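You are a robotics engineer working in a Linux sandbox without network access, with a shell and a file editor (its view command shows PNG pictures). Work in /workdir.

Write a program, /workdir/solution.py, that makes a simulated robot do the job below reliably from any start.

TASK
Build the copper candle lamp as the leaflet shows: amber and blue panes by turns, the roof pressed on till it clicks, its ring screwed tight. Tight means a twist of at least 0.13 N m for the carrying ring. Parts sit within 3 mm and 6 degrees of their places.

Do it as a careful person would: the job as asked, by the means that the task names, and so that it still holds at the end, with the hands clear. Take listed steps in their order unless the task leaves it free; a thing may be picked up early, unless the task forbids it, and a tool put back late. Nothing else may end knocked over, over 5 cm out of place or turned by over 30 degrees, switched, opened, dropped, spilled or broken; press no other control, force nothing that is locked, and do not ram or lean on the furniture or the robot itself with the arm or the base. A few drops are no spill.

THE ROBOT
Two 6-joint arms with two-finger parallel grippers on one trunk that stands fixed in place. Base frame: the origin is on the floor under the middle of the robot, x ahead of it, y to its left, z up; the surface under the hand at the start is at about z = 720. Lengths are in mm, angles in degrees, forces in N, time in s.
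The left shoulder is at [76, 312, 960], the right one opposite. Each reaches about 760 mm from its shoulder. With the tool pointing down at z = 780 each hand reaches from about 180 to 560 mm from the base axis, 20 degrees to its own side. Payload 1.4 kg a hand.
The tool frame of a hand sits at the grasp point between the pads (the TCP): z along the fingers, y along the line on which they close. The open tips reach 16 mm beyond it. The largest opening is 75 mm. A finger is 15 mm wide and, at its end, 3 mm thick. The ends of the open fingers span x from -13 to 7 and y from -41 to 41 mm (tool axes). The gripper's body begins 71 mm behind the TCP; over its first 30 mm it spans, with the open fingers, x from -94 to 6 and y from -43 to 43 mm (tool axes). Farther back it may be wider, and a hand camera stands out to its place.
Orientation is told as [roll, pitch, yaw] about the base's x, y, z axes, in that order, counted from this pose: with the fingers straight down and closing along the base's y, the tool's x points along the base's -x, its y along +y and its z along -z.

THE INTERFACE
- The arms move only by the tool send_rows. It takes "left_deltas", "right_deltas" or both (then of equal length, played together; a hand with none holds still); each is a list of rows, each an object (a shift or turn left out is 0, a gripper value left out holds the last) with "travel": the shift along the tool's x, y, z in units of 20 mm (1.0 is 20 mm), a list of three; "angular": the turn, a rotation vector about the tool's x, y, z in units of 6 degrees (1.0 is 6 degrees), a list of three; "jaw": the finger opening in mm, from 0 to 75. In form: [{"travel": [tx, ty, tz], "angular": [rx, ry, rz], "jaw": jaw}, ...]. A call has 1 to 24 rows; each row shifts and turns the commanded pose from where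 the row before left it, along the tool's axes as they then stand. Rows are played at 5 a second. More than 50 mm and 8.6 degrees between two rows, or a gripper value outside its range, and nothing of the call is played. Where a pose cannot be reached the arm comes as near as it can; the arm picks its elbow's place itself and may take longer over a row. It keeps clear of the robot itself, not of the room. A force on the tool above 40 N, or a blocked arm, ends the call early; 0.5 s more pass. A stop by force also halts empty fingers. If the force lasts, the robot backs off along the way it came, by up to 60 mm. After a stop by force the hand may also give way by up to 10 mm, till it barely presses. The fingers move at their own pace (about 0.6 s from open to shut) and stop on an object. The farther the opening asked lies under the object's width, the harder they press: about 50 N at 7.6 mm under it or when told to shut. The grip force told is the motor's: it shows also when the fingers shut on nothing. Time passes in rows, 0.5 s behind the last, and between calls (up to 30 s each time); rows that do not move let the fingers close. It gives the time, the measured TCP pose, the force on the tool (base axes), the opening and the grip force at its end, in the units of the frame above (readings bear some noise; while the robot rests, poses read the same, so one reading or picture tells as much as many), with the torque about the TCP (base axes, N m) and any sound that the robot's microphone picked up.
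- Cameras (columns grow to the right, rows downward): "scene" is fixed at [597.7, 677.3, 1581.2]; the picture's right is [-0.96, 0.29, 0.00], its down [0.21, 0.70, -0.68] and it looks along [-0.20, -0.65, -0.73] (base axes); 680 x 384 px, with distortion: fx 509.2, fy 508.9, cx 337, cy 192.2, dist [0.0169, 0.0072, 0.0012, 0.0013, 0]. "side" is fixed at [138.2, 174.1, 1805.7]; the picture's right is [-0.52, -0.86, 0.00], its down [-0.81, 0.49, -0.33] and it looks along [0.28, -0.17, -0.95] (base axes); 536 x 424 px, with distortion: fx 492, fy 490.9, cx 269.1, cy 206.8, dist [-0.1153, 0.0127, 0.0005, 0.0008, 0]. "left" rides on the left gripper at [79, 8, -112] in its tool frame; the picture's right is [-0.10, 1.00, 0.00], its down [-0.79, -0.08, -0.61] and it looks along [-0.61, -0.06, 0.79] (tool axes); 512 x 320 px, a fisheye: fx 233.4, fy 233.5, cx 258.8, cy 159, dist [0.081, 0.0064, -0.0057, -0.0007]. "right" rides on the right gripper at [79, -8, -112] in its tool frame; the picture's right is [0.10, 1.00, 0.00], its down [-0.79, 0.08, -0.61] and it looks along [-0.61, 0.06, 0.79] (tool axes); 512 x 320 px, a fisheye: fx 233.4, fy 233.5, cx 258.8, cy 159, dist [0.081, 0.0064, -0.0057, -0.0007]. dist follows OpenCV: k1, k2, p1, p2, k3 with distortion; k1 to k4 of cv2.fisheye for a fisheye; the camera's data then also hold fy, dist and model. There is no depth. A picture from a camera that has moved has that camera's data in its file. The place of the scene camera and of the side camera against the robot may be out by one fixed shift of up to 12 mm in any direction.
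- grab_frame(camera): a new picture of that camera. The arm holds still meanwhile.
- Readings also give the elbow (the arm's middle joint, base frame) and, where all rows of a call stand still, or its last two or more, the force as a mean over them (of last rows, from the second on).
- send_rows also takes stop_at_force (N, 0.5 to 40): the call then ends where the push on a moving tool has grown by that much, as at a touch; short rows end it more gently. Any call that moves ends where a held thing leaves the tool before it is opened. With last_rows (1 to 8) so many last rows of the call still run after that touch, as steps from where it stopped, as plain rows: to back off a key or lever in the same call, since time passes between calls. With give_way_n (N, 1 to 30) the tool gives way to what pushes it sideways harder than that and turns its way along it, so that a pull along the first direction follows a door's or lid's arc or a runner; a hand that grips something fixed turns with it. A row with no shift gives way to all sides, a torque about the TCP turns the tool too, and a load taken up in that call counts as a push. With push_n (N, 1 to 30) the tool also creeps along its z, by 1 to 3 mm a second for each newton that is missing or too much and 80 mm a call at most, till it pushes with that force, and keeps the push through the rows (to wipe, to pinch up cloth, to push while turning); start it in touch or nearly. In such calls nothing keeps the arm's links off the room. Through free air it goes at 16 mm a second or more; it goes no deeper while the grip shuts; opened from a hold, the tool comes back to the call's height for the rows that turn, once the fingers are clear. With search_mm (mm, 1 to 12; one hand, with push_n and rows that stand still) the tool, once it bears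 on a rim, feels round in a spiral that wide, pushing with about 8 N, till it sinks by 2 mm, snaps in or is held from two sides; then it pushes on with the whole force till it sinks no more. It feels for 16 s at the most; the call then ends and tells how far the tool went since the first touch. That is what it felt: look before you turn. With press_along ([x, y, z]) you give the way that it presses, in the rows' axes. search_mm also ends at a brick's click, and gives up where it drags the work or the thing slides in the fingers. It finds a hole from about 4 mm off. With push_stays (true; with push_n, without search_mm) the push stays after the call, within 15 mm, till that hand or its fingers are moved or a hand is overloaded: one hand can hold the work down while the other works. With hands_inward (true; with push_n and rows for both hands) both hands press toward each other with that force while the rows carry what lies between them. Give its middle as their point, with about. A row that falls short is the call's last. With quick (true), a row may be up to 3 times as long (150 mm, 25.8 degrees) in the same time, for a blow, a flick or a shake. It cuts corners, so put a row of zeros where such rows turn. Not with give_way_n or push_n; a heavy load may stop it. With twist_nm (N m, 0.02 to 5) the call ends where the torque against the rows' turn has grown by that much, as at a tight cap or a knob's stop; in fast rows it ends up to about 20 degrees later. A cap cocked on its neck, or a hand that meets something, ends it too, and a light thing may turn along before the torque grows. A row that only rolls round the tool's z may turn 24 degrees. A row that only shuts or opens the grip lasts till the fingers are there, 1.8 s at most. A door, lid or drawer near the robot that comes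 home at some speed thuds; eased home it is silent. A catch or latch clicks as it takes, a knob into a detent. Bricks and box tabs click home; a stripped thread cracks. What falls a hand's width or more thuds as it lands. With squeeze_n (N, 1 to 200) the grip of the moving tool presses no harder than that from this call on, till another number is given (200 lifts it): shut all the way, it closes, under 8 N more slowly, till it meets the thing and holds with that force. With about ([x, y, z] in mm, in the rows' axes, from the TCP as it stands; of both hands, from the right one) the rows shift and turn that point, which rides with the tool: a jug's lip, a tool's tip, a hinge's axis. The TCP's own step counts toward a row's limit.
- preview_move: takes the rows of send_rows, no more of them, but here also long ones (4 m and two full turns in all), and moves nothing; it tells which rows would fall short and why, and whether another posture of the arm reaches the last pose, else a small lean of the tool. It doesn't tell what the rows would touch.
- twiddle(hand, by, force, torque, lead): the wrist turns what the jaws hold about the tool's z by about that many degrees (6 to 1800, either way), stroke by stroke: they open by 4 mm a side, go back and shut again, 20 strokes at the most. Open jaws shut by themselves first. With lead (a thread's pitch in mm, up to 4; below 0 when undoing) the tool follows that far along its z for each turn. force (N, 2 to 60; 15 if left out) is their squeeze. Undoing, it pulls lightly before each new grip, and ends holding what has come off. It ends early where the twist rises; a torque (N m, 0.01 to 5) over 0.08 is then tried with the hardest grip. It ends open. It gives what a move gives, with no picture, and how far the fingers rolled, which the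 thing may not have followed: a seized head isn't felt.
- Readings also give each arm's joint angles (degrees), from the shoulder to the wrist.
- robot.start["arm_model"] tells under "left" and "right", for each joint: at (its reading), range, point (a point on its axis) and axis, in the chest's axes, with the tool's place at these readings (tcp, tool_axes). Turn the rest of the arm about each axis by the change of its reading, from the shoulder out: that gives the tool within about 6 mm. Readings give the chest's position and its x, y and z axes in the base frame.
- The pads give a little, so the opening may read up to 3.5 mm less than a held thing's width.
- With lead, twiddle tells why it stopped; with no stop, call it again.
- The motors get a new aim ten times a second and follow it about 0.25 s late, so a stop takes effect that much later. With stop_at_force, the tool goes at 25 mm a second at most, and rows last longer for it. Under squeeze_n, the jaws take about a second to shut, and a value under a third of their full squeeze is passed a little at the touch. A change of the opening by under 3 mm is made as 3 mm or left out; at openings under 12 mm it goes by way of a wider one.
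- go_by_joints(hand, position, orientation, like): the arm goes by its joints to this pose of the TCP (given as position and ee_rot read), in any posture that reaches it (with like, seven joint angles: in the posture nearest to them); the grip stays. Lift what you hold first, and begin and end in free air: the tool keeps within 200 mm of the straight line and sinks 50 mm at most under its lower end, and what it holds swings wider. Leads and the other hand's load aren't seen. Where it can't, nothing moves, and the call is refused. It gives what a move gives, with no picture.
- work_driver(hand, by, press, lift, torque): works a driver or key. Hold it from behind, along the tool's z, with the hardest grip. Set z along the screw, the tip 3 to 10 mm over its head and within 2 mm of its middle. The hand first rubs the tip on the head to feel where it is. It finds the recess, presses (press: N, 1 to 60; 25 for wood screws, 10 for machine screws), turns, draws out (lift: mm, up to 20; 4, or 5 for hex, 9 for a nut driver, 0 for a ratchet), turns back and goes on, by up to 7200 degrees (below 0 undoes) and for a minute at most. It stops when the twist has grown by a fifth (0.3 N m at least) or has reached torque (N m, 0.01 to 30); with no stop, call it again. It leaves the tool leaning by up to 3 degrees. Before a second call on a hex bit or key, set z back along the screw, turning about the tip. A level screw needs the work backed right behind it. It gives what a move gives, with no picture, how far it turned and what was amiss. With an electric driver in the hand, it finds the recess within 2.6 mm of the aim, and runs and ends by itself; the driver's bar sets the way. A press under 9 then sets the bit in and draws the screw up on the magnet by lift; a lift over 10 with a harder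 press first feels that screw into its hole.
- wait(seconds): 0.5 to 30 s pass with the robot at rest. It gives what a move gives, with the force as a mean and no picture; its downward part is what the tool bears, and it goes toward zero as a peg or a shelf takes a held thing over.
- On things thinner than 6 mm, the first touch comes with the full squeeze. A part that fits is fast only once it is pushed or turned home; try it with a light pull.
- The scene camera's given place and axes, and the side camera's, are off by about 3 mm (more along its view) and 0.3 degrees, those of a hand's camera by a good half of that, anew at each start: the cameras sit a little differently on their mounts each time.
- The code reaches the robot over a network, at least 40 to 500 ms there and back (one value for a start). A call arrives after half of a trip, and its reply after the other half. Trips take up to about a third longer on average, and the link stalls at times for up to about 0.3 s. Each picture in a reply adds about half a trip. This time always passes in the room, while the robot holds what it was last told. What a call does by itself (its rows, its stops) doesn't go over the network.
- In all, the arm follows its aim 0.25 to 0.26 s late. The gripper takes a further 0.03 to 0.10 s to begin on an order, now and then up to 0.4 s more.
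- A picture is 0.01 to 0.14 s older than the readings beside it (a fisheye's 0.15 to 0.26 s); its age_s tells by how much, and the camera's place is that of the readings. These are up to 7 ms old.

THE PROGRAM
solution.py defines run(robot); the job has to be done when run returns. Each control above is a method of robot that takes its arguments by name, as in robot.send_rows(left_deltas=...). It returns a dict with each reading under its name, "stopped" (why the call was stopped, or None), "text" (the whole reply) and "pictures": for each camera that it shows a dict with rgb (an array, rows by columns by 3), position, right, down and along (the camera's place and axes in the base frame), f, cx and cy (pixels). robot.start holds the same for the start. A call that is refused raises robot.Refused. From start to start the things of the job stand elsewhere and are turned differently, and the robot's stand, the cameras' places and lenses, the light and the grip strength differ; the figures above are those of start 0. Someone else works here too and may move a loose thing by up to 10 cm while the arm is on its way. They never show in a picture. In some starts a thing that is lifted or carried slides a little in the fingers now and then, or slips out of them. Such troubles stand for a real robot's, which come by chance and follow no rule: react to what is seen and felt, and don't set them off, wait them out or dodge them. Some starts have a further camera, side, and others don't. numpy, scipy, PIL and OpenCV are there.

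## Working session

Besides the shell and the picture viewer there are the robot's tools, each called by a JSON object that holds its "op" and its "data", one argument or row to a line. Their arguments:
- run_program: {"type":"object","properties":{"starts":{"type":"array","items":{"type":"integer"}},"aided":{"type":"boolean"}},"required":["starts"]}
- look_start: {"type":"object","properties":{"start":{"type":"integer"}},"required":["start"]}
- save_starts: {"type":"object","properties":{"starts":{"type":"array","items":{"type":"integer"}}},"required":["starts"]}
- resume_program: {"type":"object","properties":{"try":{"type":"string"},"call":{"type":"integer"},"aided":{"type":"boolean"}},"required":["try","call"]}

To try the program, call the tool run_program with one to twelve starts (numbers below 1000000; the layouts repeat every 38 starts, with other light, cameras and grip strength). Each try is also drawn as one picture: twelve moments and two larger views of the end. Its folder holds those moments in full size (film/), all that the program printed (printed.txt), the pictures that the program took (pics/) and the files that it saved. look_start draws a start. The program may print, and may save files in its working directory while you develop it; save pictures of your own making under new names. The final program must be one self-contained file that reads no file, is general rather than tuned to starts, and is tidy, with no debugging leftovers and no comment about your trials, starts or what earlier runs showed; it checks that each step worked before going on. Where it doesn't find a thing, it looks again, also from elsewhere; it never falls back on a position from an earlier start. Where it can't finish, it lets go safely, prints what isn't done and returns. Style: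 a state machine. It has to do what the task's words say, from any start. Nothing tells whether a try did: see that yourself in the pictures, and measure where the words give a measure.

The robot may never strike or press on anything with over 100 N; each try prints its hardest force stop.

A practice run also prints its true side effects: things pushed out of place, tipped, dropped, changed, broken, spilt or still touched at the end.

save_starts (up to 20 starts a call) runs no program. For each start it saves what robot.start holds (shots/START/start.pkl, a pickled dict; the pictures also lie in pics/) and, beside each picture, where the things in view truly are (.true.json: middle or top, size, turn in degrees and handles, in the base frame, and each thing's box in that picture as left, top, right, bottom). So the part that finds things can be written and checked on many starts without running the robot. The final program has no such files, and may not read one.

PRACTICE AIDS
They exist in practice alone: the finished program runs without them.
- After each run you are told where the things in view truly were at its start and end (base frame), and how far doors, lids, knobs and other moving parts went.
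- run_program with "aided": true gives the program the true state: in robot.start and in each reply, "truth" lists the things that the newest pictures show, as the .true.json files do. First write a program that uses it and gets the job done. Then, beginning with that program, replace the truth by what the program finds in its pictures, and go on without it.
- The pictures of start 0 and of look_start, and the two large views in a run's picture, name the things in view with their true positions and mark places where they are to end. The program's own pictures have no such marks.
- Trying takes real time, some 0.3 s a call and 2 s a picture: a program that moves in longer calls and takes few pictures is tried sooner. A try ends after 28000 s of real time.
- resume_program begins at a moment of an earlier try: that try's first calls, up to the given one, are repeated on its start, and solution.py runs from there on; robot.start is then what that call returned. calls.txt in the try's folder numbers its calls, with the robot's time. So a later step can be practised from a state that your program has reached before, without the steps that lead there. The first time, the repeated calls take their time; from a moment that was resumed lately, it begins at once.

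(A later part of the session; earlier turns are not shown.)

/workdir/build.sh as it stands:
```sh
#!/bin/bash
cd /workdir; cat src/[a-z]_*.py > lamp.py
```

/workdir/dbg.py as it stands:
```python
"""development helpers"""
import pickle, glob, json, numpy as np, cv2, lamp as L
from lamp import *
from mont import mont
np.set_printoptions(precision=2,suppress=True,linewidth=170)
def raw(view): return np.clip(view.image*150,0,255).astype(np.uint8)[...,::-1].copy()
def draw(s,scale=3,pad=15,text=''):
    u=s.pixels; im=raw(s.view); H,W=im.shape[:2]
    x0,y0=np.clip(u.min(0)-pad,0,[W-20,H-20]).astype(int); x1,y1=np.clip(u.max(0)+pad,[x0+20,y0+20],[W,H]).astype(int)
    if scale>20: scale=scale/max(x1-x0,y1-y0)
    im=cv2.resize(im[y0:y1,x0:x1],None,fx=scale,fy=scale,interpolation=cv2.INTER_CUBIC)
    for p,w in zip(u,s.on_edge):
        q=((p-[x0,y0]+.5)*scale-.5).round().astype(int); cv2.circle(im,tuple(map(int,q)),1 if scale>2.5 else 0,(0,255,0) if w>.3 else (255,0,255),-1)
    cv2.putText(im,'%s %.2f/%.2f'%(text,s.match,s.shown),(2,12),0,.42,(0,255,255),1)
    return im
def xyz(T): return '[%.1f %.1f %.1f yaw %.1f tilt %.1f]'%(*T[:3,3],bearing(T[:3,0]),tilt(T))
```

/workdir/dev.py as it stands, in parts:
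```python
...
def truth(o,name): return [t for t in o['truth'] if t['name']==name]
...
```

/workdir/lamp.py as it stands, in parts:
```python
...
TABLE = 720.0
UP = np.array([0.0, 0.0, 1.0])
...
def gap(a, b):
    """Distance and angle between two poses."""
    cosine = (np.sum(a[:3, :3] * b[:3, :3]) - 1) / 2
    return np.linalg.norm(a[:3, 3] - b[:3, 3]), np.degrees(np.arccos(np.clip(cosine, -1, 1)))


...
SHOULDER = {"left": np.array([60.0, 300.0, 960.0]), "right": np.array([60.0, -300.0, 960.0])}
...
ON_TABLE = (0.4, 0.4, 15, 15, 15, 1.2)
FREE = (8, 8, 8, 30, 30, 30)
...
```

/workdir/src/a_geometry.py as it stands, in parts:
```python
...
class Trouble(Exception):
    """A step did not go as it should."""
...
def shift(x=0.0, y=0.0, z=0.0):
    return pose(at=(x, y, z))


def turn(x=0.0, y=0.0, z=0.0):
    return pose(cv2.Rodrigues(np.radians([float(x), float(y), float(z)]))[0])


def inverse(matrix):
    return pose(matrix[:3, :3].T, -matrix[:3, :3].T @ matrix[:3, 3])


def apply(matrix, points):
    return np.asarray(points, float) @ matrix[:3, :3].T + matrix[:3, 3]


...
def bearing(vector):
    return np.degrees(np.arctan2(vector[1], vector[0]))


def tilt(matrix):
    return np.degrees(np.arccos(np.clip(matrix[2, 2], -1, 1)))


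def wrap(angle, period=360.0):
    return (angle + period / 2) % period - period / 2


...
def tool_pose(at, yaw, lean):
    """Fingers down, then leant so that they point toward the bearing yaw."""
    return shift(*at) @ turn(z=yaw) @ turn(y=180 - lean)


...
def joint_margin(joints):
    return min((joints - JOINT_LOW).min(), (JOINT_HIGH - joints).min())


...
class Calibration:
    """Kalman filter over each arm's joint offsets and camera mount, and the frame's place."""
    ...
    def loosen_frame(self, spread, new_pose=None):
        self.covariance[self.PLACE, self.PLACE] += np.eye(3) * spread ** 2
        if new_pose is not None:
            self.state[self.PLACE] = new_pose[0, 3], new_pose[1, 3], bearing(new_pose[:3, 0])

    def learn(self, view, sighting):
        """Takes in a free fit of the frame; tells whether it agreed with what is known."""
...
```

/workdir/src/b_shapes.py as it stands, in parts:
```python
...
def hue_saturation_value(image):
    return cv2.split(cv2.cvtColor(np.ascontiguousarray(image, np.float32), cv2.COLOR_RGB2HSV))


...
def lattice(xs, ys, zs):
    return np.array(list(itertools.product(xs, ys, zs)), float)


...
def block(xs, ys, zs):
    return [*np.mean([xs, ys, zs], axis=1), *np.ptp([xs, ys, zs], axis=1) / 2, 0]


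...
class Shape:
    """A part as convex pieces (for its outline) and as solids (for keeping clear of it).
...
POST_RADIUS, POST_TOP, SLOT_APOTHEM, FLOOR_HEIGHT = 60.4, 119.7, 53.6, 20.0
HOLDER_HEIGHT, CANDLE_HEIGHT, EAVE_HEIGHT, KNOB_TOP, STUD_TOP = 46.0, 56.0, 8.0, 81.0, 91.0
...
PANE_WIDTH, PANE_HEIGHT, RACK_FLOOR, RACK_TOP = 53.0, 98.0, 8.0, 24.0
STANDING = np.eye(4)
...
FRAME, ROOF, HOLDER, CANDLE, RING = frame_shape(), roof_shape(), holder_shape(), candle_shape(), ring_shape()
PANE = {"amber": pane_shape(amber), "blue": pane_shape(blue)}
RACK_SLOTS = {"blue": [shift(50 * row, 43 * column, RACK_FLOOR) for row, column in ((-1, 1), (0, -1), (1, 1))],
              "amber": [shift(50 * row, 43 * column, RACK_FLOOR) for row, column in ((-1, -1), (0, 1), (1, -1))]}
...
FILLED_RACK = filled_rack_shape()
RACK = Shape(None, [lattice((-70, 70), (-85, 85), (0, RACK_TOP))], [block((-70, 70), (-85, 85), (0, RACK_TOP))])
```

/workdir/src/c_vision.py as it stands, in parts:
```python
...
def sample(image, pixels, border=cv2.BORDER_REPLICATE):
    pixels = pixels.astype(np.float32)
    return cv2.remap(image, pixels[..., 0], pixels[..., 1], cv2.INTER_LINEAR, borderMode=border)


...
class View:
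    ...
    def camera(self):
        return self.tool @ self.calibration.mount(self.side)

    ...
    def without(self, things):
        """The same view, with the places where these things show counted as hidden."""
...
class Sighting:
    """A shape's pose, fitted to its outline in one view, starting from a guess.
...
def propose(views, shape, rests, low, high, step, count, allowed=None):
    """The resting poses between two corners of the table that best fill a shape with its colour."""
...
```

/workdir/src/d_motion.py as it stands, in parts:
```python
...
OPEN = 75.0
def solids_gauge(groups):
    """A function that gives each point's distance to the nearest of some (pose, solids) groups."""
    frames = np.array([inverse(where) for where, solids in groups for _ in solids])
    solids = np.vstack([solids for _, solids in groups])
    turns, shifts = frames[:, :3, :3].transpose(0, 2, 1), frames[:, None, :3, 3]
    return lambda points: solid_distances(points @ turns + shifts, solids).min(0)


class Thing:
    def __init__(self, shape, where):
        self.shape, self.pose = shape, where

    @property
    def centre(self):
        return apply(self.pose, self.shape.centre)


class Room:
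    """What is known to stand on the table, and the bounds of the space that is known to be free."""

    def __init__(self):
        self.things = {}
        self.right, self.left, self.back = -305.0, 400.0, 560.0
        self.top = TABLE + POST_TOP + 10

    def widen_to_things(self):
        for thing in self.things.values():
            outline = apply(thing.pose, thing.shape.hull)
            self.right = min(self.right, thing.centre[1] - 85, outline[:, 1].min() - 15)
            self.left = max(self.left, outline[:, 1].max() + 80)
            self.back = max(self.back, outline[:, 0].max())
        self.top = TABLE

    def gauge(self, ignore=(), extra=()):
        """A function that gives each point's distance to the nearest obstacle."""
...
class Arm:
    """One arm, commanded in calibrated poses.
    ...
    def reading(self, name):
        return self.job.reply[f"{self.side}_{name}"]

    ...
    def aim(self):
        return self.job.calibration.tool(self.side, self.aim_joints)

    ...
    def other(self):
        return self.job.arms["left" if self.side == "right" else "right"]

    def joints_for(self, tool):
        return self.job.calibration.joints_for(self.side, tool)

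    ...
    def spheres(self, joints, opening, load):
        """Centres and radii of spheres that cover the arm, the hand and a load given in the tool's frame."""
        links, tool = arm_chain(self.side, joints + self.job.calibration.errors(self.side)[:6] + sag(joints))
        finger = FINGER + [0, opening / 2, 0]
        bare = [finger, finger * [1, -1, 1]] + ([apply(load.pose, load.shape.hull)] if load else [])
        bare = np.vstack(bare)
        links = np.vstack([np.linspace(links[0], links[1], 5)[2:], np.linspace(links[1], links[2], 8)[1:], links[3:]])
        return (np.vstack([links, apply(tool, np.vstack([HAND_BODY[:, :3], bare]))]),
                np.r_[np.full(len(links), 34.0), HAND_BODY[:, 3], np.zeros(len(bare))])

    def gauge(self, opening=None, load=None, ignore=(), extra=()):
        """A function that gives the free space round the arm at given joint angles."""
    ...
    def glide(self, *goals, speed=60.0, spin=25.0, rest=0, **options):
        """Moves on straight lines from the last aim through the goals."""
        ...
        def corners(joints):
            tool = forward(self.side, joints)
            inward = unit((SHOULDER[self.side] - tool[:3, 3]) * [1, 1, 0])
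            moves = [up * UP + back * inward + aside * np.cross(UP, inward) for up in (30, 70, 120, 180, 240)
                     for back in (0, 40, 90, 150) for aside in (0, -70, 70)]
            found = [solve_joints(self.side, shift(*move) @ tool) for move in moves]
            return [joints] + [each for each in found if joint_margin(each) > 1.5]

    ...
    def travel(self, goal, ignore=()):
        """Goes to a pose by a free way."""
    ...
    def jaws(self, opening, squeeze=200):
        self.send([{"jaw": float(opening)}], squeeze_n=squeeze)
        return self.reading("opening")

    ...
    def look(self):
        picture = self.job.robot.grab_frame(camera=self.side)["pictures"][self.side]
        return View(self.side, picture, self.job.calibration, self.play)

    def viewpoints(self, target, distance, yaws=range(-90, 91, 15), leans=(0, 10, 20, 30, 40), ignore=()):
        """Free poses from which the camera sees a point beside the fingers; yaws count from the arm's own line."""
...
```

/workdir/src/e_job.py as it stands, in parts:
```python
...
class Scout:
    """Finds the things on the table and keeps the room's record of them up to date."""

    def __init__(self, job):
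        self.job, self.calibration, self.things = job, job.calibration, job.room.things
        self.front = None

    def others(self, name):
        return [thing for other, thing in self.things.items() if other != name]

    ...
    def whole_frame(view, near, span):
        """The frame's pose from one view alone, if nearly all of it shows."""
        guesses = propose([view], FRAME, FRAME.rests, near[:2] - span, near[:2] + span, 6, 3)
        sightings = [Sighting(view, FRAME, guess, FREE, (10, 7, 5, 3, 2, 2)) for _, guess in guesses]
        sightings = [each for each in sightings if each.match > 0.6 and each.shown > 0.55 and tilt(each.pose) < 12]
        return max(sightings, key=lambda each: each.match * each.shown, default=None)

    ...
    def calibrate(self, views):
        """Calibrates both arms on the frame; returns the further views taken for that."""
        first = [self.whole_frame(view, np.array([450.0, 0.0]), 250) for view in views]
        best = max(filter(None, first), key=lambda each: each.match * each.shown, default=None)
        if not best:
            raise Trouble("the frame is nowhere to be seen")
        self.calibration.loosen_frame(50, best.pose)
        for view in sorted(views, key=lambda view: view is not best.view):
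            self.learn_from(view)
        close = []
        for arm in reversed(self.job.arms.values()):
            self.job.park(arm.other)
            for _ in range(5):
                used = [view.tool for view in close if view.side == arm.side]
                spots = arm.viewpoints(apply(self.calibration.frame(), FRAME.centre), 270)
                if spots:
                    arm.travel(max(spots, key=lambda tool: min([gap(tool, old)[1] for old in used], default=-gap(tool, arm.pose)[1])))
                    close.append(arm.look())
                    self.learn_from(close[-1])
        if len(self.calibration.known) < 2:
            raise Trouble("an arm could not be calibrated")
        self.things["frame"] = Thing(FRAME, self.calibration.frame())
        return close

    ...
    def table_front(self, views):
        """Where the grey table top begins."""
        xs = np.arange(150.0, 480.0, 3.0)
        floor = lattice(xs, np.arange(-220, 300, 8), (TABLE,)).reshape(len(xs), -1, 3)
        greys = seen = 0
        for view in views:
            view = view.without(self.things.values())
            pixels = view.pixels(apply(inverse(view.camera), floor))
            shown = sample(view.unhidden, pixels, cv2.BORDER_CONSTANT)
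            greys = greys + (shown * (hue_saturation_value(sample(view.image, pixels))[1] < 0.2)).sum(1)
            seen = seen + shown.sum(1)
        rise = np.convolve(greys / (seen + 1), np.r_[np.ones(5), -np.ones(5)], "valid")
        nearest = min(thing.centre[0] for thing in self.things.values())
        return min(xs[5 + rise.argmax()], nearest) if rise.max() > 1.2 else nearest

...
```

```bash
cd /workdir; git init -q 2>/dev/null; cat > .gitignore <<'E'
runs
shots
tmp
pics
start0
__pycache__
E
git add -A >/dev/null 2>&1; git -c user.name=me -c user.email=me@x commit -qm base 2>/dev/null
mv src/e_job.py tmp/e_job_old.py
python3 - <<'E'
import re
p='/workdir/src/d_motion.py'; s=open(p).read()
s=s.replace('''class Thing:
    def __init__(self, shape, where):
        self.shape, self.pose = shape, where

    @property
    def centre(self):
''','''class Thing:
    """A shape at a place, which counts from the thing that it sits in, if any."""

    def __init__(self, shape, place, parent=None):
        self.shape, self.place, self.parent = shape, place, parent

    @property
    def pose(self):
        return self.parent.pose @ self.place if self.parent else self.place

    @pose.setter
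    def pose(self, where):
        self.place = inverse(self.parent.pose) @ where if self.parent else where

    @property
    def centre(self):
''')
s=s.replace("[apply(load.pose, load.shape.hull)]","[apply(load.place, load.shape.hull)]")
open(p,'w').write(s)
p='/workdir/src/b_shapes.py'; s=open(p).read()
a=s.index('RACK_SLOTS = '); 
s=s[:a]+'''RACK = Shape(None, [lattice((-70, 70), (-85, 85), (0, RACK_TOP))], [block((-70, 70), (-85, 85), (0, RACK_TOP))])
RACK_SLOTS = {f"{colour} pane {row + 2}": shift(50 * row, 43 * side * (1 if row else -1), RACK_FLOOR)
              for colour, side in (("amber", -1), ("blue", 1)) for row in (-1, 0, 1)}


def filled_rack_shape(slots):
    """The rack is recognised by the blue panes in it."""
    pane = PANE["blue"]
    sheet = lattice((-1.5, 1.5), (-PANE_WIDTH / 2, PANE_WIDTH / 2), (RACK_TOP - RACK_FLOOR, PANE_HEIGHT))
    return Shape(blue, [apply(slot, sheet) for slot in slots], [], [(STANDING, 360)],
                 [apply(slot, pane.core) for slot in slots], [apply(slot, pane.halo) for slot in slots])


SHAPES = {"frame": FRAME, "roof": ROOF, "holder": HOLDER, "candle": CANDLE, "ring": RING, "rack": RACK,
          **{name: PANE[name.split()[0]] for name in RACK_SLOTS}}


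'''
open(p,'w').write(s)
E
cat > src/e_scout.py <<'E'
# ---------------------------------------------------------------- finding the things

SURVEY_POSES = ((250, 200, -15, 0), (330, 140, 15, 15), (340, 170, -40, 15), (280, 30, -70, 5), (370, 40, -10, 20))
TABLE_CORNERS = np.array([(190.0, -490.0), (730.0, 420.0)])
IN_HAND = (0.7, 3, 0.7, 2.5, 2, 2.5)
IN_RACK = (1, 1.5, 3, 4, 4, 1.2)
SURE = 0.3


class Lost(Trouble):
    """A thing is not where it was thought to be."""

    def __init__(self, name):
        super().__init__(f"the {name} is not where it was")
        self.name = name


class Scout:
    """Finds the things on the table and keeps the room's record of them up to date."""

    def __init__(self, job):
        self.job, self.calibration, self.things = job, job.calibration, job.room.things
        self.front = None

    def others(self, name):
        return [thing for other, thing in self.things.items() if other != name]

    def survey_views(self):
        views = []
        for arm in self.job.arms.values():
            self.job.park(arm.other)
            sign = np.sign(SHOULDER[arm.side][1])
            for x, y, yaw, lean in SURVEY_POSES:
                arm.travel(tool_pose((x, y * sign, 1000), yaw * sign, lean))
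                views.append(arm.look())
        return views

    def close_view(self, target, earlier, arms, distance=220):
        """A view of a point, as unlike the earlier ones as can be; None if no arm gets one."""
        def novelty(choice):
            arm, tool = choice
            return min([gap(tool, view.tool)[1] for view in earlier if view.side == arm.side],
                       default=90 - gap(tool, arm.pose)[1] / 2) - gap(tool, arm.pose)[0] / 50

        for far in (distance, distance + 60, distance + 130):
            choices = [(arm, tool) for arm in arms for tool in arm.viewpoints(target, far)]
            if choices:
                arm, tool = max(choices, key=novelty)
                self.job.park(arm.other)
                arm.travel(tool)
                return arm.look()
        return None

    @staticmethod
    def whole_frame(view, near, span):
        """The frame's pose from one view alone, if nearly all of it shows."""
        guesses = propose([view], FRAME, FRAME.rests, near[:2] - span, near[:2] + span, 6, 3)
        sightings = [Sighting(view, FRAME, guess, FREE, (10, 7, 5, 3, 2, 2)) for _, guess in guesses]
        sightings = [each for each in sightings if each.match > 0.6 and each.shown > 0.55 and tilt(each.pose) < 12]
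        return max(sightings, key=lambda each: each.match * each.shown, default=None)

    def learn_from(self, view):
        sighting = self.whole_frame(view, self.calibration.frame()[:3, 3], 130)
        if sighting and gap(sighting.pose, self.calibration.frame())[0] > 25 and view.side in self.calibration.known:
            self.calibration.loosen_frame(50, sighting.pose)
        return bool(sighting) and self.calibration.learn(view, sighting)

    def calibrate(self, views):
        """Calibrates both arms on the frame; returns the further views taken for that."""
        first = [self.whole_frame(view, np.array([450.0, 0.0]), 250) for view in views]
        best = max(filter(None, first), key=lambda each: each.match * each.shown, default=None)
        if not best:
            raise Trouble("the frame is nowhere to be seen")
        self.calibration.loosen_frame(50, best.pose)
        for view in sorted(views, key=lambda view: view is not best.view):
            self.learn_from(view)
        close = []
        for arm in reversed(self.job.arms.values()):
            self.job.park(arm.other)
            for _ in range(5):
                view = self.close_view(apply(self.calibration.frame(), FRAME.centre), close, [arm], 270)
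                if view:
                    close.append(view)
                    self.learn_from(view)
        if len(self.calibration.known) < 2:
            raise Trouble("an arm could not be calibrated")
        self.things["frame"] = Thing(FRAME, self.calibration.frame())
        return close

    def candidates(self, views, name, shape, corners):
        """Scores and sightings of a thing's likely poses, the best first."""
        others = [thing for thing in self.others(name) if thing.parent is not self.things.get(name, False)]
        distances = solids_gauge([(thing.pose, thing.shape.solids) for thing in others])
        clear = -100 if name == "rack" else min(np.ptp(shape.hull, axis=0)[:2]) / 2 - 4
        views = [view.without([] if name == "rack" else others) for view in views]
        found = []
        for rest in shape.rests:
            for score, guess in propose(views, shape, [rest], *corners, 4, 4, lambda spots: distances(spots + 5 * UP) > clear):
                nearest = sorted(views, key=lambda view: gap(view.camera, guess)[0])
                sightings = (Sighting(view, shape, guess, ON_TABLE) for view in nearest)
                sightings = list(itertools.islice((each for each in sightings if each.shown > 0.5), 4))
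                if sightings:
                    best = max(sightings, key=lambda each: each.match * each.shown)
                    found.append((score * np.mean([each.match for each in sightings]), best))
        return sorted(found, key=lambda each: -each[0])

    def find(self, name, views, corners):
        """Finds a thing in the views, adding close ones while in doubt; returns its pose or None."""
        shape = SHAPES[name]
        if name == "rack":
            shape = filled_rack_shape([slot for pane, slot in RACK_SLOTS.items()
                                       if "blue" in pane and (pane not in self.things or self.in_rack(pane))])
        close = []
        for _ in range(4):
            found = self.candidates(views + close, name, shape, corners)
            score, best = found[0] if found else (0, None)
            if score > SURE and (len(found) < 2 or found[1][0] < 0.8 * score or gap(found[1][1].pose, best.pose)[0] < 8):
                return best.pose
            target = apply(best.pose, shape.centre) if best else np.r_[corners.mean(0), TABLE]
            close += filter(None, [self.close_view(target, close, self.job.arms.values())])
        return best.pose if best and best.match > 0.6 else None

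    def in_rack(self, name):
        return self.things[name].parent is self.things["rack"]

    def table_front(self, views):
        """Where the grey table top begins."""
        xs = np.arange(150.0, 480.0, 3.0)
        floor = lattice(xs, np.arange(-220, 300, 8), (TABLE,)).reshape(len(xs), -1, 3)
        greys = seen = 0
        for view in views:
            view = view.without(self.things.values())
            pixels = view.pixels(apply(inverse(view.camera), floor))
            shown = sample(view.unhidden, pixels, cv2.BORDER_CONSTANT)
            greys = greys + (shown * (hue_saturation_value(sample(view.image, pixels))[1] < 0.2)).sum(1)
            seen = seen + shown.sum(1)
        rise = np.convolve(greys / (seen + 1), np.r_[np.ones(5), -np.ones(5)], "valid")
        nearest = min(thing.centre[0] for thing in self.things.values())
        return min(xs[5 + rise.argmax()], nearest) if rise.max() > 1.2 else nearest

    def survey(self):
        views = self.survey_views()
        views += self.calibrate(views)
        for name in ("roof", "rack", "holder", "ring", "candle"):
            where = self.find(name, views, TABLE_CORNERS)
            if where is None:
                raise Trouble(f"the {name} is nowhere to be seen")
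            self.things[name] = Thing(SHAPES[name], where)
            if name == "rack":
                self.things.update({pane: Thing(SHAPES[pane], slot, self.things[name]) for pane, slot in RACK_SLOTS.items()})
        self.front = self.table_front(views)
        self.job.room.widen_to_things()

    def search(self, name):
        """Looks for a thing round its last place, then on the whole table."""
        thing, views = self.things[name], []
        for _ in range(3):
            views += filter(None, [self.close_view(thing.centre, views, self.job.arms.values(), 280)])
        where = self.find(name, views, thing.centre[:2] + [[-130], [130]])
        if where is None:
            where = self.find(name, self.survey_views(), TABLE_CORNERS)
        if where is None:
            raise Trouble(f"the {name} is nowhere to be seen")
        if name == "frame":
            where = where @ turn(z=60 * round((bearing(thing.pose[:3, 0]) - bearing(where[:3, 0])) / 60))
        thing.place, thing.parent = where, None

    def hiding(self, view, name):
        """The things that may stand between the camera and a thing, or share its colour."""
        thing, eye = self.things[name], view.camera[:3, 3]
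        depth = np.linalg.norm(thing.centre - eye)
        found = [other for other in self.others(name) if other.shape not in PANE.values()
                 and (np.linalg.norm(other.centre - eye) < depth or other.shape.colour is thing.shape.colour)]
        return found + [arm.held for arm in self.job.arms.values() if arm.held]

    def sight(self, view, name):
        """Brings the record of a thing up to date from a view."""
        thing = self.things[name]
        spread = IN_RACK if thing.parent else ON_TABLE
        sighting = Sighting(view.without(self.hiding(view, name)), thing.shape, thing.pose, spread, (9, 6, 4, 3, 2, 2))
        if sighting.match < 0.45 or sighting.shown < 0.2:
            raise Lost(name)
        thing.pose = sighting.pose
        return sighting

    def sight_held(self, view, arm):
        """Brings the record of how a part sits in the hand up to date from a view."""
        sighting = Sighting(view, arm.held.shape, arm.held.pose, IN_HAND, (7, 5, 3, 2, 2), arm.pose)
        if sighting.match < 0.3:
            raise Trouble(f"the {arm.held_name} does not show in the hand")
        arm.held.pose = sighting.pose
        return sighting


E
cat > src/f_job.py <<'E'
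# ---------------------------------------------------------------- handling the parts

PARKING = {"left": tool_pose((290, 370, 1010), 0, 10), "right": tool_pose((290, -225, 1010), 15, 10)}
PAD = np.array([-3.0, 0.0, 7.0])
STANDOFF = shift(z=-55)
HOLDER_SEAT, CANDLE_SEAT, PANE_SEAT, ROOF_SEAT = 16.0, 44.0, 20.0, 112.0


def grips_at(point, yaws, leans):
    """Tool poses, in a part's own frame, that bring the pads to either side of a point."""
    return [tool_pose(point, yaw, lean) @ shift(*-PAD) for yaw in yaws for lean in leans]


class Handling:
    """How a part is held and where it goes.

    grips are tool poses in the part's frame, seats its poses in the lamp's frame.
    lift takes it clear of where it stood; hover is the height over its seat at which it clears the posts,
    entry the height at which it begins to go in, and drop the height at which it is let go.
    """

    def __init__(self, grips, width, squeeze, seats, lift, hover, entry, drop=0.0):
        self.grips, self.width, self.squeeze, self.seats = grips, width, squeeze, seats
        self.lift, self.hover, self.entry, self.drop = lift, hover, entry, drop


def turned(seat, step):
    return [seat @ turn(z=yaw) for yaw in range(0, 360, step)]


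ALL_ROUND = range(0, 360, 15)
HANDLING = {
    HOLDER: Handling(grips_at((0, 0, 41), ALL_ROUND, (18, 24, 30, 36)), 30, 35, turned(shift(z=HOLDER_SEAT), 5),
                     30, 120, FLOOR_HEIGHT - HOLDER_SEAT),
    CANDLE: Handling(grips_at((0, 0, 44), ALL_ROUND, (10, 18, 26, 34)), 22, 15, turned(shift(z=CANDLE_SEAT), 5),
                     30, 92, HOLDER_SEAT + HOLDER_HEIGHT - CANDLE_SEAT),
}


class Job:
    def __init__(self, robot):
        self.robot, self.reply = robot, robot.start
        self.calibration, self.room = Calibration(robot.start), Room()
        self.things = self.room.things
        self.arms = {side: Arm(self, side) for side in SHOULDER}
        self.scout = Scout(self)

    def park(self, arm):
        if gap(arm.pose, PARKING[arm.side])[0] > 25:
            arm.travel(PARKING[arm.side])

    # -- choosing

    @staticmethod
    def comfort(arm, tools, free_space):
        """How well an arm passes through some poses; below zero if it can't."""
        joints = [arm.joints_for(tool) for tool in tools]
        margin = min(joint_margin(each) for each in joints) - 1
        if margin < 0:
            return margin
        room = min(free_space(each) for each in joints) - 1
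        if room < 0:
            return room
        return np.sqrt(min(margin, 25) / 25 * min(room, 12) / 12) * np.cos(np.radians(joints[0][5]) / 3)

    def rate_pick(self, arm, name):
        """A function that rates a grip on a thing where it stands."""
        thing, handling = self.things[name], HANDLING[SHAPES[name]]
        free_space = arm.gauge(handling.width + 20, ignore=(name, "arm"))

        def rate(grip):
            tool = thing.pose @ grip
            return self.comfort(arm, [tool, tool @ STANDOFF, shift(z=handling.lift) @ tool], free_space)
        return rate

    def rate_place(self, arm, name):
        """A function that rates a grip and a seat for putting a part in."""
        frame, handling = self.things["frame"], HANDLING[SHAPES[name]]
        free_space, known = arm.gauge(handling.width + 8, ignore=(name, "arm")), {}

        def rate(grip, seat):
            key = tuple(np.round(seat @ grip, 2).ravel())
            if key not in known:
                tool = frame.pose @ seat @ grip
                behind_post = abs(wrap(bearing((seat @ grip)[:3, 1]), 60)) > 8 and SHAPES[name] in (HOLDER, CANDLE)
                heights = np.linspace(handling.drop, handling.hover, 4)
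                known[key] = -1 if behind_post else self.comfort(arm, [shift(z=z) @ tool for z in heights], free_space)
            return known[key]
        return rate

    def plan(self, name, seats):
        """The best arm and grip for taking a part to one of its seats; None if there is none."""
        plans = []
        for arm in self.arms.values():
            rate_pick, rate_place = self.rate_pick(arm, name), self.rate_place(arm, name)
            for grip in HANDLING[SHAPES[name]].grips:
                pick = rate_pick(grip)
                if pick > 0:
                    plans.append((pick * max(rate_place(grip, seat) for seat in seats), arm, grip))
        rating, arm, grip = max(plans, key=lambda plan: plan[0], default=(0, None, None))
        return (arm, grip) if rating > 0 else None

    # -- picking

    def close_in(self, arm, name, grip, tolerance):
        """Moves the hand, by sight, to a pose given in a thing's frame."""
        thing = self.things[name]
        arm.glide(thing.pose @ grip @ inverse(arm.pose) @ arm.aim, rest=1)
        for _ in range(3):
            before = thing.pose
            self.scout.sight(arm.look(), name)
            thing.pose = untwisted(thing.shape, thing.pose, before)
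            if gap(before, thing.pose)[0] > 12:
                raise Lost(name)
            if gap(thing.pose @ grip, arm.pose)[0] < tolerance:
                return
            arm.glide(thing.pose @ grip @ inverse(arm.pose) @ arm.aim, rest=1)

    def pick(self, arm, name, grip):
        thing, handling = self.things[name], HANDLING[SHAPES[name]]
        self.park(arm.other)
        arm.jaws(min(handling.width + 20, OPEN))
        arm.travel(thing.pose @ grip @ STANDOFF)
        before = thing.pose
        self.scout.sight(arm.look(), name)
        thing.pose = untwisted(thing.shape, thing.pose, before)
        self.close_in(arm, name, grip @ shift(z=-22), 3)
        self.close_in(arm, name, grip, 1.5)
        opening = arm.jaws(0, handling.squeeze)
        if not -5 < opening - handling.width < 3:
            raise Trouble(f"the fingers did not close on the {name}")
        arm.held, arm.held_name = Thing(thing.shape, inverse(arm.pose) @ thing.pose, arm), name
        del self.things[name]
        arm.glide(shift(z=handling.lift) @ arm.aim, rest=1)
        self.scout.sight_held(arm.look(), arm)

    # -- putting in

    def watch(self, arm):
        """Sights the held part and the frame in one picture."""
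        view = arm.look()
        self.scout.sight_held(view, arm)
        self.scout.sight(view, "frame")

    def correction(self, arm, place):
        """The move that takes the held part to a place in the lamp."""
        goal = untwisted(arm.held.shape, self.things["frame"].pose @ place, arm.held.pose)
        return goal @ inverse(arm.held.pose)

    def offset(self, arm, place):
        return (inverse(self.things["frame"].pose) @ arm.held.pose)[:3, 3] - place[:3, 3]

    def align(self, arm, place, tolerance, tries=6):
        """Brings the held part to a place in the lamp, by sight."""
        for _ in range(tries):
            arm.glide(self.correction(arm, place) @ arm.aim, speed=45, rest=2)
            self.watch(arm)
            if np.linalg.norm(self.offset(arm, place)[:2]) < tolerance:
                return

    def carry(self, arm, seats):
        """Takes the held part to above the best of its seats; returns that seat."""
        handling, grip = HANDLING[arm.held.shape], inverse(arm.held.place)
        rate = self.rate_place(arm, arm.held_name)
        seat = max(seats, key=lambda seat: rate(grip, seat))
        arm.travel(shift(z=handling.hover) @ self.things["frame"].pose @ seat @ grip)
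        self.watch(arm)
        return seat


def untwisted(shape, where, like):
    """For a round part, the same pose turned about its own axis to be nearest to another."""
    if shape not in (HOLDER, CANDLE):
        return where
    return where @ turn(z=bearing((inverse(where) @ like)[:3, 0]))
E
cat > proxy.py <<'E'
from dbg import *
import traceback, builtins, os, functools, time
LOG=None; P=None; TILES=[]
def log(*a):
    global LOG
    if LOG is None: LOG=open('log.txt','w')
    builtins.print('[%d]'%(P.n if P else 0),*a,file=LOG,flush=True)
L.print=log
class Proxy:
    """counts calls, keeps replies"""
    def __init__(s,robot,first=0):
        global P; P=s
        s.r=robot; s.start=robot.start; s.Refused=robot.Refused; s.n=first; s.log=[('start',{},robot.start)]; s.truth={}
        s.note(robot.start)
    def note(s,o):
        new={}
        for t in o.get('truth') or []: new.setdefault(t['name'],[]).append(t)
        s.truth.update(new)
    def __getattr__(s,name):
        if name.startswith('__'): raise AttributeError(name)
        f=getattr(s.r,name)
        def call(**k):
            o=f(**k); s.n+=1; s.log.append((name,k,o)); s.note(o)
            if o.get('stopped'): log('  STOP',o['stopped'][:170])
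            snd=[l for l in o['text'].split('\n') if 'sound' in l.lower() or 'microphone' in l.lower() or 'heard' in l.lower()]
            if snd: log('  SOUND',snd)
            return o
        return call
    def save(s): pickle.dump(s.log,open('log.pkl','wb')); pickle.dump(TILES,open('tiles.pkl','wb'))
class Pk(pickle.Pickler):
    def persistent_id(s,o):
        if isinstance(o,Shape):
            for k,v in SHAPES.items():
                if v is o: return k
        if isinstance(o,Proxy): return 'robot'
class Up(pickle.Unpickler):
    def persistent_load(s,k): return P if k=='robot' else SHAPES[k]
def snapshot(job,tag,extra=None):
    rep=job.reply; job.reply={k:v for k,v in rep.items() if k!='pictures'}
    Pk(open('snap_%s.pkl'%tag,'wb')).dump((job,P.n,extra)); job.reply=rep; log('SNAP',tag)
def restore(path):
    job,n,extra=Up(open(path,'rb')).load()
    if P: P.n=n
    return job,extra
NAMES={'frame':'copper frame','roof':'copper roof','holder':'candle holder','candle':'short candle','ring':'carrying ring'}
def true(name):
    t=P.truth.get(NAMES.get(name,name))
    return '%s y%s t%s'%(t[0]['centre'],t[0]['yaw'],t[0]['tilt']) if t else ''
def after(cls,name,f):
    if not hasattr(cls,name): return
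    g=getattr(cls,name)
    @functools.wraps(g)
    def w(*a,**k):
        r=g(*a,**k); f(r,*a,**k); return r
    setattr(cls,name,w)
LAST=[None]
after(Sighting,'__init__',lambda r,s,*a,**k: LAST.__setitem__(0,s))
def keep(s,text):
    if s is not None and hasattr(s,'pixels'): TILES.append((P.n,text,cv2.imencode('.png',draw(s,330,text='%d %s'%(P.n,text)))[1]))
def sighted(name):
    g=getattr(Scout,name)
    def w(sc,view,what,*a,**k):
        nm=what if isinstance(what,str) else 'held '+what.held_name
        try: return g(sc,view,what,*a,**k)
        finally:
            s=LAST[0]; keep(s,nm)
            log('  see',nm,'%.2f/%.2f'%(s.match,s.shown),xyz(s.pose) if isinstance(what,str) else ('grip',apply(inverse(what.pose)@s.pose,s.shape.centre).round(1),'tilt %.1f'%tilt(s.pose)),true(what) if isinstance(what,str) else '')
    setattr(Scout,name,w)
sighted('sight'); sighted('sight_held')
after(Scout,'candidates',lambda r,s,v,name,*a: log('cand',name,len(v),[(round(float(x),2),round(float(b.match),2),*map(int,b.pose[:2,3]),int(tilt(b.pose))) for x,b in r[:3]]))
after(Arm,'jaws',lambda r,a,o,*b,**k: log('  jaws',a.side,round(o),'->',r,'N',a.reading('grasp_force')))
def rel(job,arm):
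    T=inverse(job.things['frame'].pose)@arm.held.pose; return T
after(Job,'watch',lambda r,j,arm,*a,**k: log('  rel',xyz(rel(j,arm)),'F',arm.reading('force'),'lag',(arm.pose-arm.aim)[:3,3].round(1)))
def guarded(robot,f):
    p=Proxy(robot)
    try: f(p)
    except Exception: log(traceback.format_exc(limit=-4)); builtins.print(traceback.format_exc(limit=-1))
    p.save()
E
cat > tiles.py <<'E'
"""tiles.py RUN cols n1 n2 ... (call numbers; a-b ranges) [name filter] -> tmp/m.png"""
import sys,pickle,cv2,numpy as np,glob
run=sorted(glob.glob('/workdir/runs/'+sys.argv[1]+'*'))[0]; cols=int(sys.argv[2]); want=set(); flt=''
for a in sys.argv[3:]:
    if not a[0].isdigit(): flt=a
    elif '-' in a: x,y=a.split('-'); want|=set(range(int(x),int(y)+1))
    else: want.add(int(a))
T=[cv2.imdecode(b,1) for n,t,b in pickle.load(open(run+'/tiles.pkl','rb')) if n in want and flt in t]
H=max(t.shape[0] for t in T); W=max(t.shape[1] for t in T); M=np.zeros((H*((len(T)+cols-1)//cols),W*min(cols,len(T)),3),np.uint8)
for i,t in enumerate(T): M[i//cols*H:][:t.shape[0],i%cols*W:][:,:t.shape[1]]=t
cv2.imwrite('/workdir/tmp/m.png',M); print(M.shape)
E
cat > solution.py <<'E'
import sys; sys.path.insert(0,'/workdir')
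from proxy import *
def go(p):
    j=Job(p); j.scout.survey(); snapshot(j,'survey')
    for name in ('holder',):
      h=HANDLING[SHAPES[name]]
      for k in range(3):
        try:
            plan=j.plan(name,h.seats); log('plan',plan and (plan[0].side,xyz(j.things[name].pose@plan[1])))
            arm,grip=plan; j.pick(arm,name,grip); break
        except Lost as e: log(e); arm.glide(arm.aim@STANDOFF); j.scout.search(e.name)
      snapshot(j,'picked')
      for k in range(3):
        try: seat=j.carry(arm,h.seats); break
        except Lost as e: log(e); j.scout.search(e.name)
      j.align(arm,shift(z=h.hover)@seat,2)
      j.align(arm,shift(z=h.entry+25)@seat,1.5)
      j.align(arm,shift(z=h.entry+5)@seat,0.3)
      snapshot(j,'aligned',seat)
      for k in range(5):
        arm.glide(shift(z=-2.5)@arm.aim,rest=2); j.watch(arm); log(true('holder'),true('frame'))
def run(robot): guarded(robot,go)
E
./build.sh; python3 -c "import proxy"; cat mont.py
```

```text
import sys, cv2, numpy as np
def mont(files, out, cols=2, scale=1.5, crop=None):
    ims=[]
    for f in files:
        im=cv2.imread(f) if isinstance(f,str) else f
        if crop: im=im[crop[1]:crop[3],crop[0]:crop[2]]
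        im=cv2.resize(im,None,fx=scale,fy=scale,interpolation=cv2.INTER_CUBIC)
        if isinstance(f,str): cv2.putText(im,f.split('/')[-1][:-4],(4,14),0,0.5,(0,255,0),1)
        ims.append(im)
    h=max(i.shape[0] for i in ims); w=max(i.shape[1] for i in ims)
    ims=[cv2.copyMakeBorder(i,0,h-i.shape[0],0,w-i.shape[1],0) for i in ims]
    while len(ims)%cols: ims.append(ims[0]*0)
    cv2.imwrite(out,np.vstack([np.hstack(ims[i:i+cols]) for i in range(0,len(ims),cols)]))
if __name__=='__main__':
    import glob
    d=sys.argv[1]; cols=int(sys.argv[2]); sc=float(sys.argv[3])
    crop=None; a=sys.argv[4:]
    if ',' in a[0]: crop=[int(x) for x in a[0].split(',')]; a=a[1:]
    fs=[f for n in a for f in sorted(glob.glob(f'{d}/pics/{int(n):03d}_*.png'))]
    mont(fs,'/workdir/tmp/m.png',cols,sc,crop)
```

{"op": "run_program", "data": {
  "starts": [0,22],
  "aided": true
}}

```text
start 0: the program ran to its end; ended at 148 s after 98 calls; force stops 0; side effects: tl cup is still touched; tl frame is still touched; picture: runs/009_start0/film.png
truly, at the start (base frame, mm): copper frame middle [460.0, -56.0, 780.0], turned -146.0 degrees; candle holder middle [440.0, -229.0, 743.0], turned 93.0 degrees; short candle middle [370.0, 97.0, 750.0], turned 65.0 degrees; amber pane middle [509.0, 236.0, 777.0], turned -113.0 degrees; blue pane middle [474.0, 157.0, 777.0], turned -113.0 degrees; amber pane middle [520.0, 137.0, 777.0], turned -113.0 degrees; blue pane middle [554.0, 216.0, 777.0], turned -113.0 degrees; amber pane middle [600.0, 196.0, 777.0], turned -113.0 degrees; blue pane middle [566.0, 117.0, 777.0], turned -113.0 degrees; copper roof middle [572.0, -253.0, 765.0], turned -90.0 degrees; carrying ring middle [460.0, -386.0, 728.0], turned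 161.0 degrees; button peg middle [440.0, 440.0, 748.0], turned 180.0 degrees; button peg middle [490.0, 440.0, 748.0], turned 180.0 degrees; cedar rail middle [545.0, 440.0, 801.0], turned -90.0 degrees; drilled stile middle [390.0, 700.0, 738.0], turned -90.0 degrees; rail rack middle [525.0, 440.0, 733.0], turned -90.0 degrees
truly, at the end (base frame, mm): copper frame middle [461.0, -56.0, 781.0], turned -146.0 degrees; candle holder middle [463.0, -56.0, 769.0], turned 69.0 degrees; short candle middle [370.0, 97.0, 750.0], turned 65.0 degrees; amber pane middle [509.0, 236.0, 777.0], turned -113.0 degrees; blue pane middle [474.0, 157.0, 777.0], turned -113.0 degrees; amber pane middle [520.0, 137.0, 777.0], turned -113.0 degrees; blue pane middle [554.0, 216.0, 777.0], turned -113.0 degrees; amber pane middle [600.0, 196.0, 777.0], turned -113.0 degrees; blue pane middle [566.0, 117.0, 777.0], turned -113.0 degrees; copper roof middle [572.0, -253.0, 765.0], turned -90.0 degrees; carrying ring middle [460.0, -386.0, 728.0], turned 161.0 degrees; pane rack middle [537.0, 176.0, 732.0], turned -113.0 degrees; candle lamp leaflet middle [764.0, -36.0, 853.0], turned -89.0 degrees; button peg middle [440.0, 440.0, 748.0], turned 180.0 degrees; button peg middle [490.0, 440.0, 748.0], turned 180.0 degrees; cedar rail middle [545.0, 440.0, 801.0], turned -90.0 degrees

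start 22: the program ran to its end; ended at 119 s after 86 calls; force stops 0; side effects: tl cup is still touched; tl frame is still touched; picture: runs/009_start22/film.png
truly, at the start (base frame, mm): copper frame middle [484.0, -9.0, 780.0], turned 63.0 degrees; candle holder middle [397.0, -363.0, 743.0], turned -129.0 degrees; short candle middle [344.0, 102.0, 750.0], turned -116.0 degrees; amber pane middle [445.0, 253.0, 777.0], turned -90.0 degrees; blue pane middle [444.0, 167.0, 777.0], turned -90.0 degrees; amber pane middle [494.0, 167.0, 777.0], turned -90.0 degrees; blue pane middle [495.0, 253.0, 777.0], turned -90.0 degrees; amber pane middle [545.0, 253.0, 777.0], turned -90.0 degrees; blue pane middle [544.0, 167.0, 777.0], turned -90.0 degrees; copper roof middle [501.0, -210.0, 765.0], turned -89.0 degrees; carrying ring middle [317.0, -238.0, 728.0], turned 142.0 degrees; button peg middle [390.0, 490.0, 748.0], turned 180.0 degrees; button peg middle [440.0, 490.0, 748.0], turned 180.0 degrees; cedar rail middle [495.0, 490.0, 801.0], turned -90.0 degrees; rail rack middle [475.0, 490.0, 733.0], turned -90.0 degrees; cedar rail middle [555.0, 490.0, 801.0], turned -90.0 degrees
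truly, at the end (base frame, mm): copper frame middle [488.0, -6.0, 785.0], turned 63.0 degrees; candle holder middle [493.0, -2.0, 769.0], turned -94.0 degrees; short candle middle [344.0, 102.0, 750.0], turned -116.0 degrees; amber pane middle [445.0, 253.0, 777.0], turned -90.0 degrees; blue pane middle [444.0, 167.0, 777.0], turned -90.0 degrees; amber pane middle [494.0, 167.0, 777.0], turned -90.0 degrees; blue pane middle [495.0, 253.0, 777.0], turned -90.0 degrees; amber pane middle [545.0, 253.0, 777.0], turned -90.0 degrees; blue pane middle [544.0, 167.0, 777.0], turned -90.0 degrees; copper roof middle [501.0, -210.0, 765.0], turned -89.0 degrees; carrying ring middle [317.0, -238.0, 728.0], turned 142.0 degrees; candle lamp leaflet middle [714.0, 27.0, 853.0], turned -91.0 degrees; pane rack middle [495.0, 210.0, 732.0], turned -90.0 degrees; button peg middle [390.0, 490.0, 748.0], turned 180.0 degrees; cedar rail middle [495.0, 490.0, 801.0], turned -90.0 degrees; button peg middle [440.0, 490.0, 748.0], turned 180.0 degrees
```

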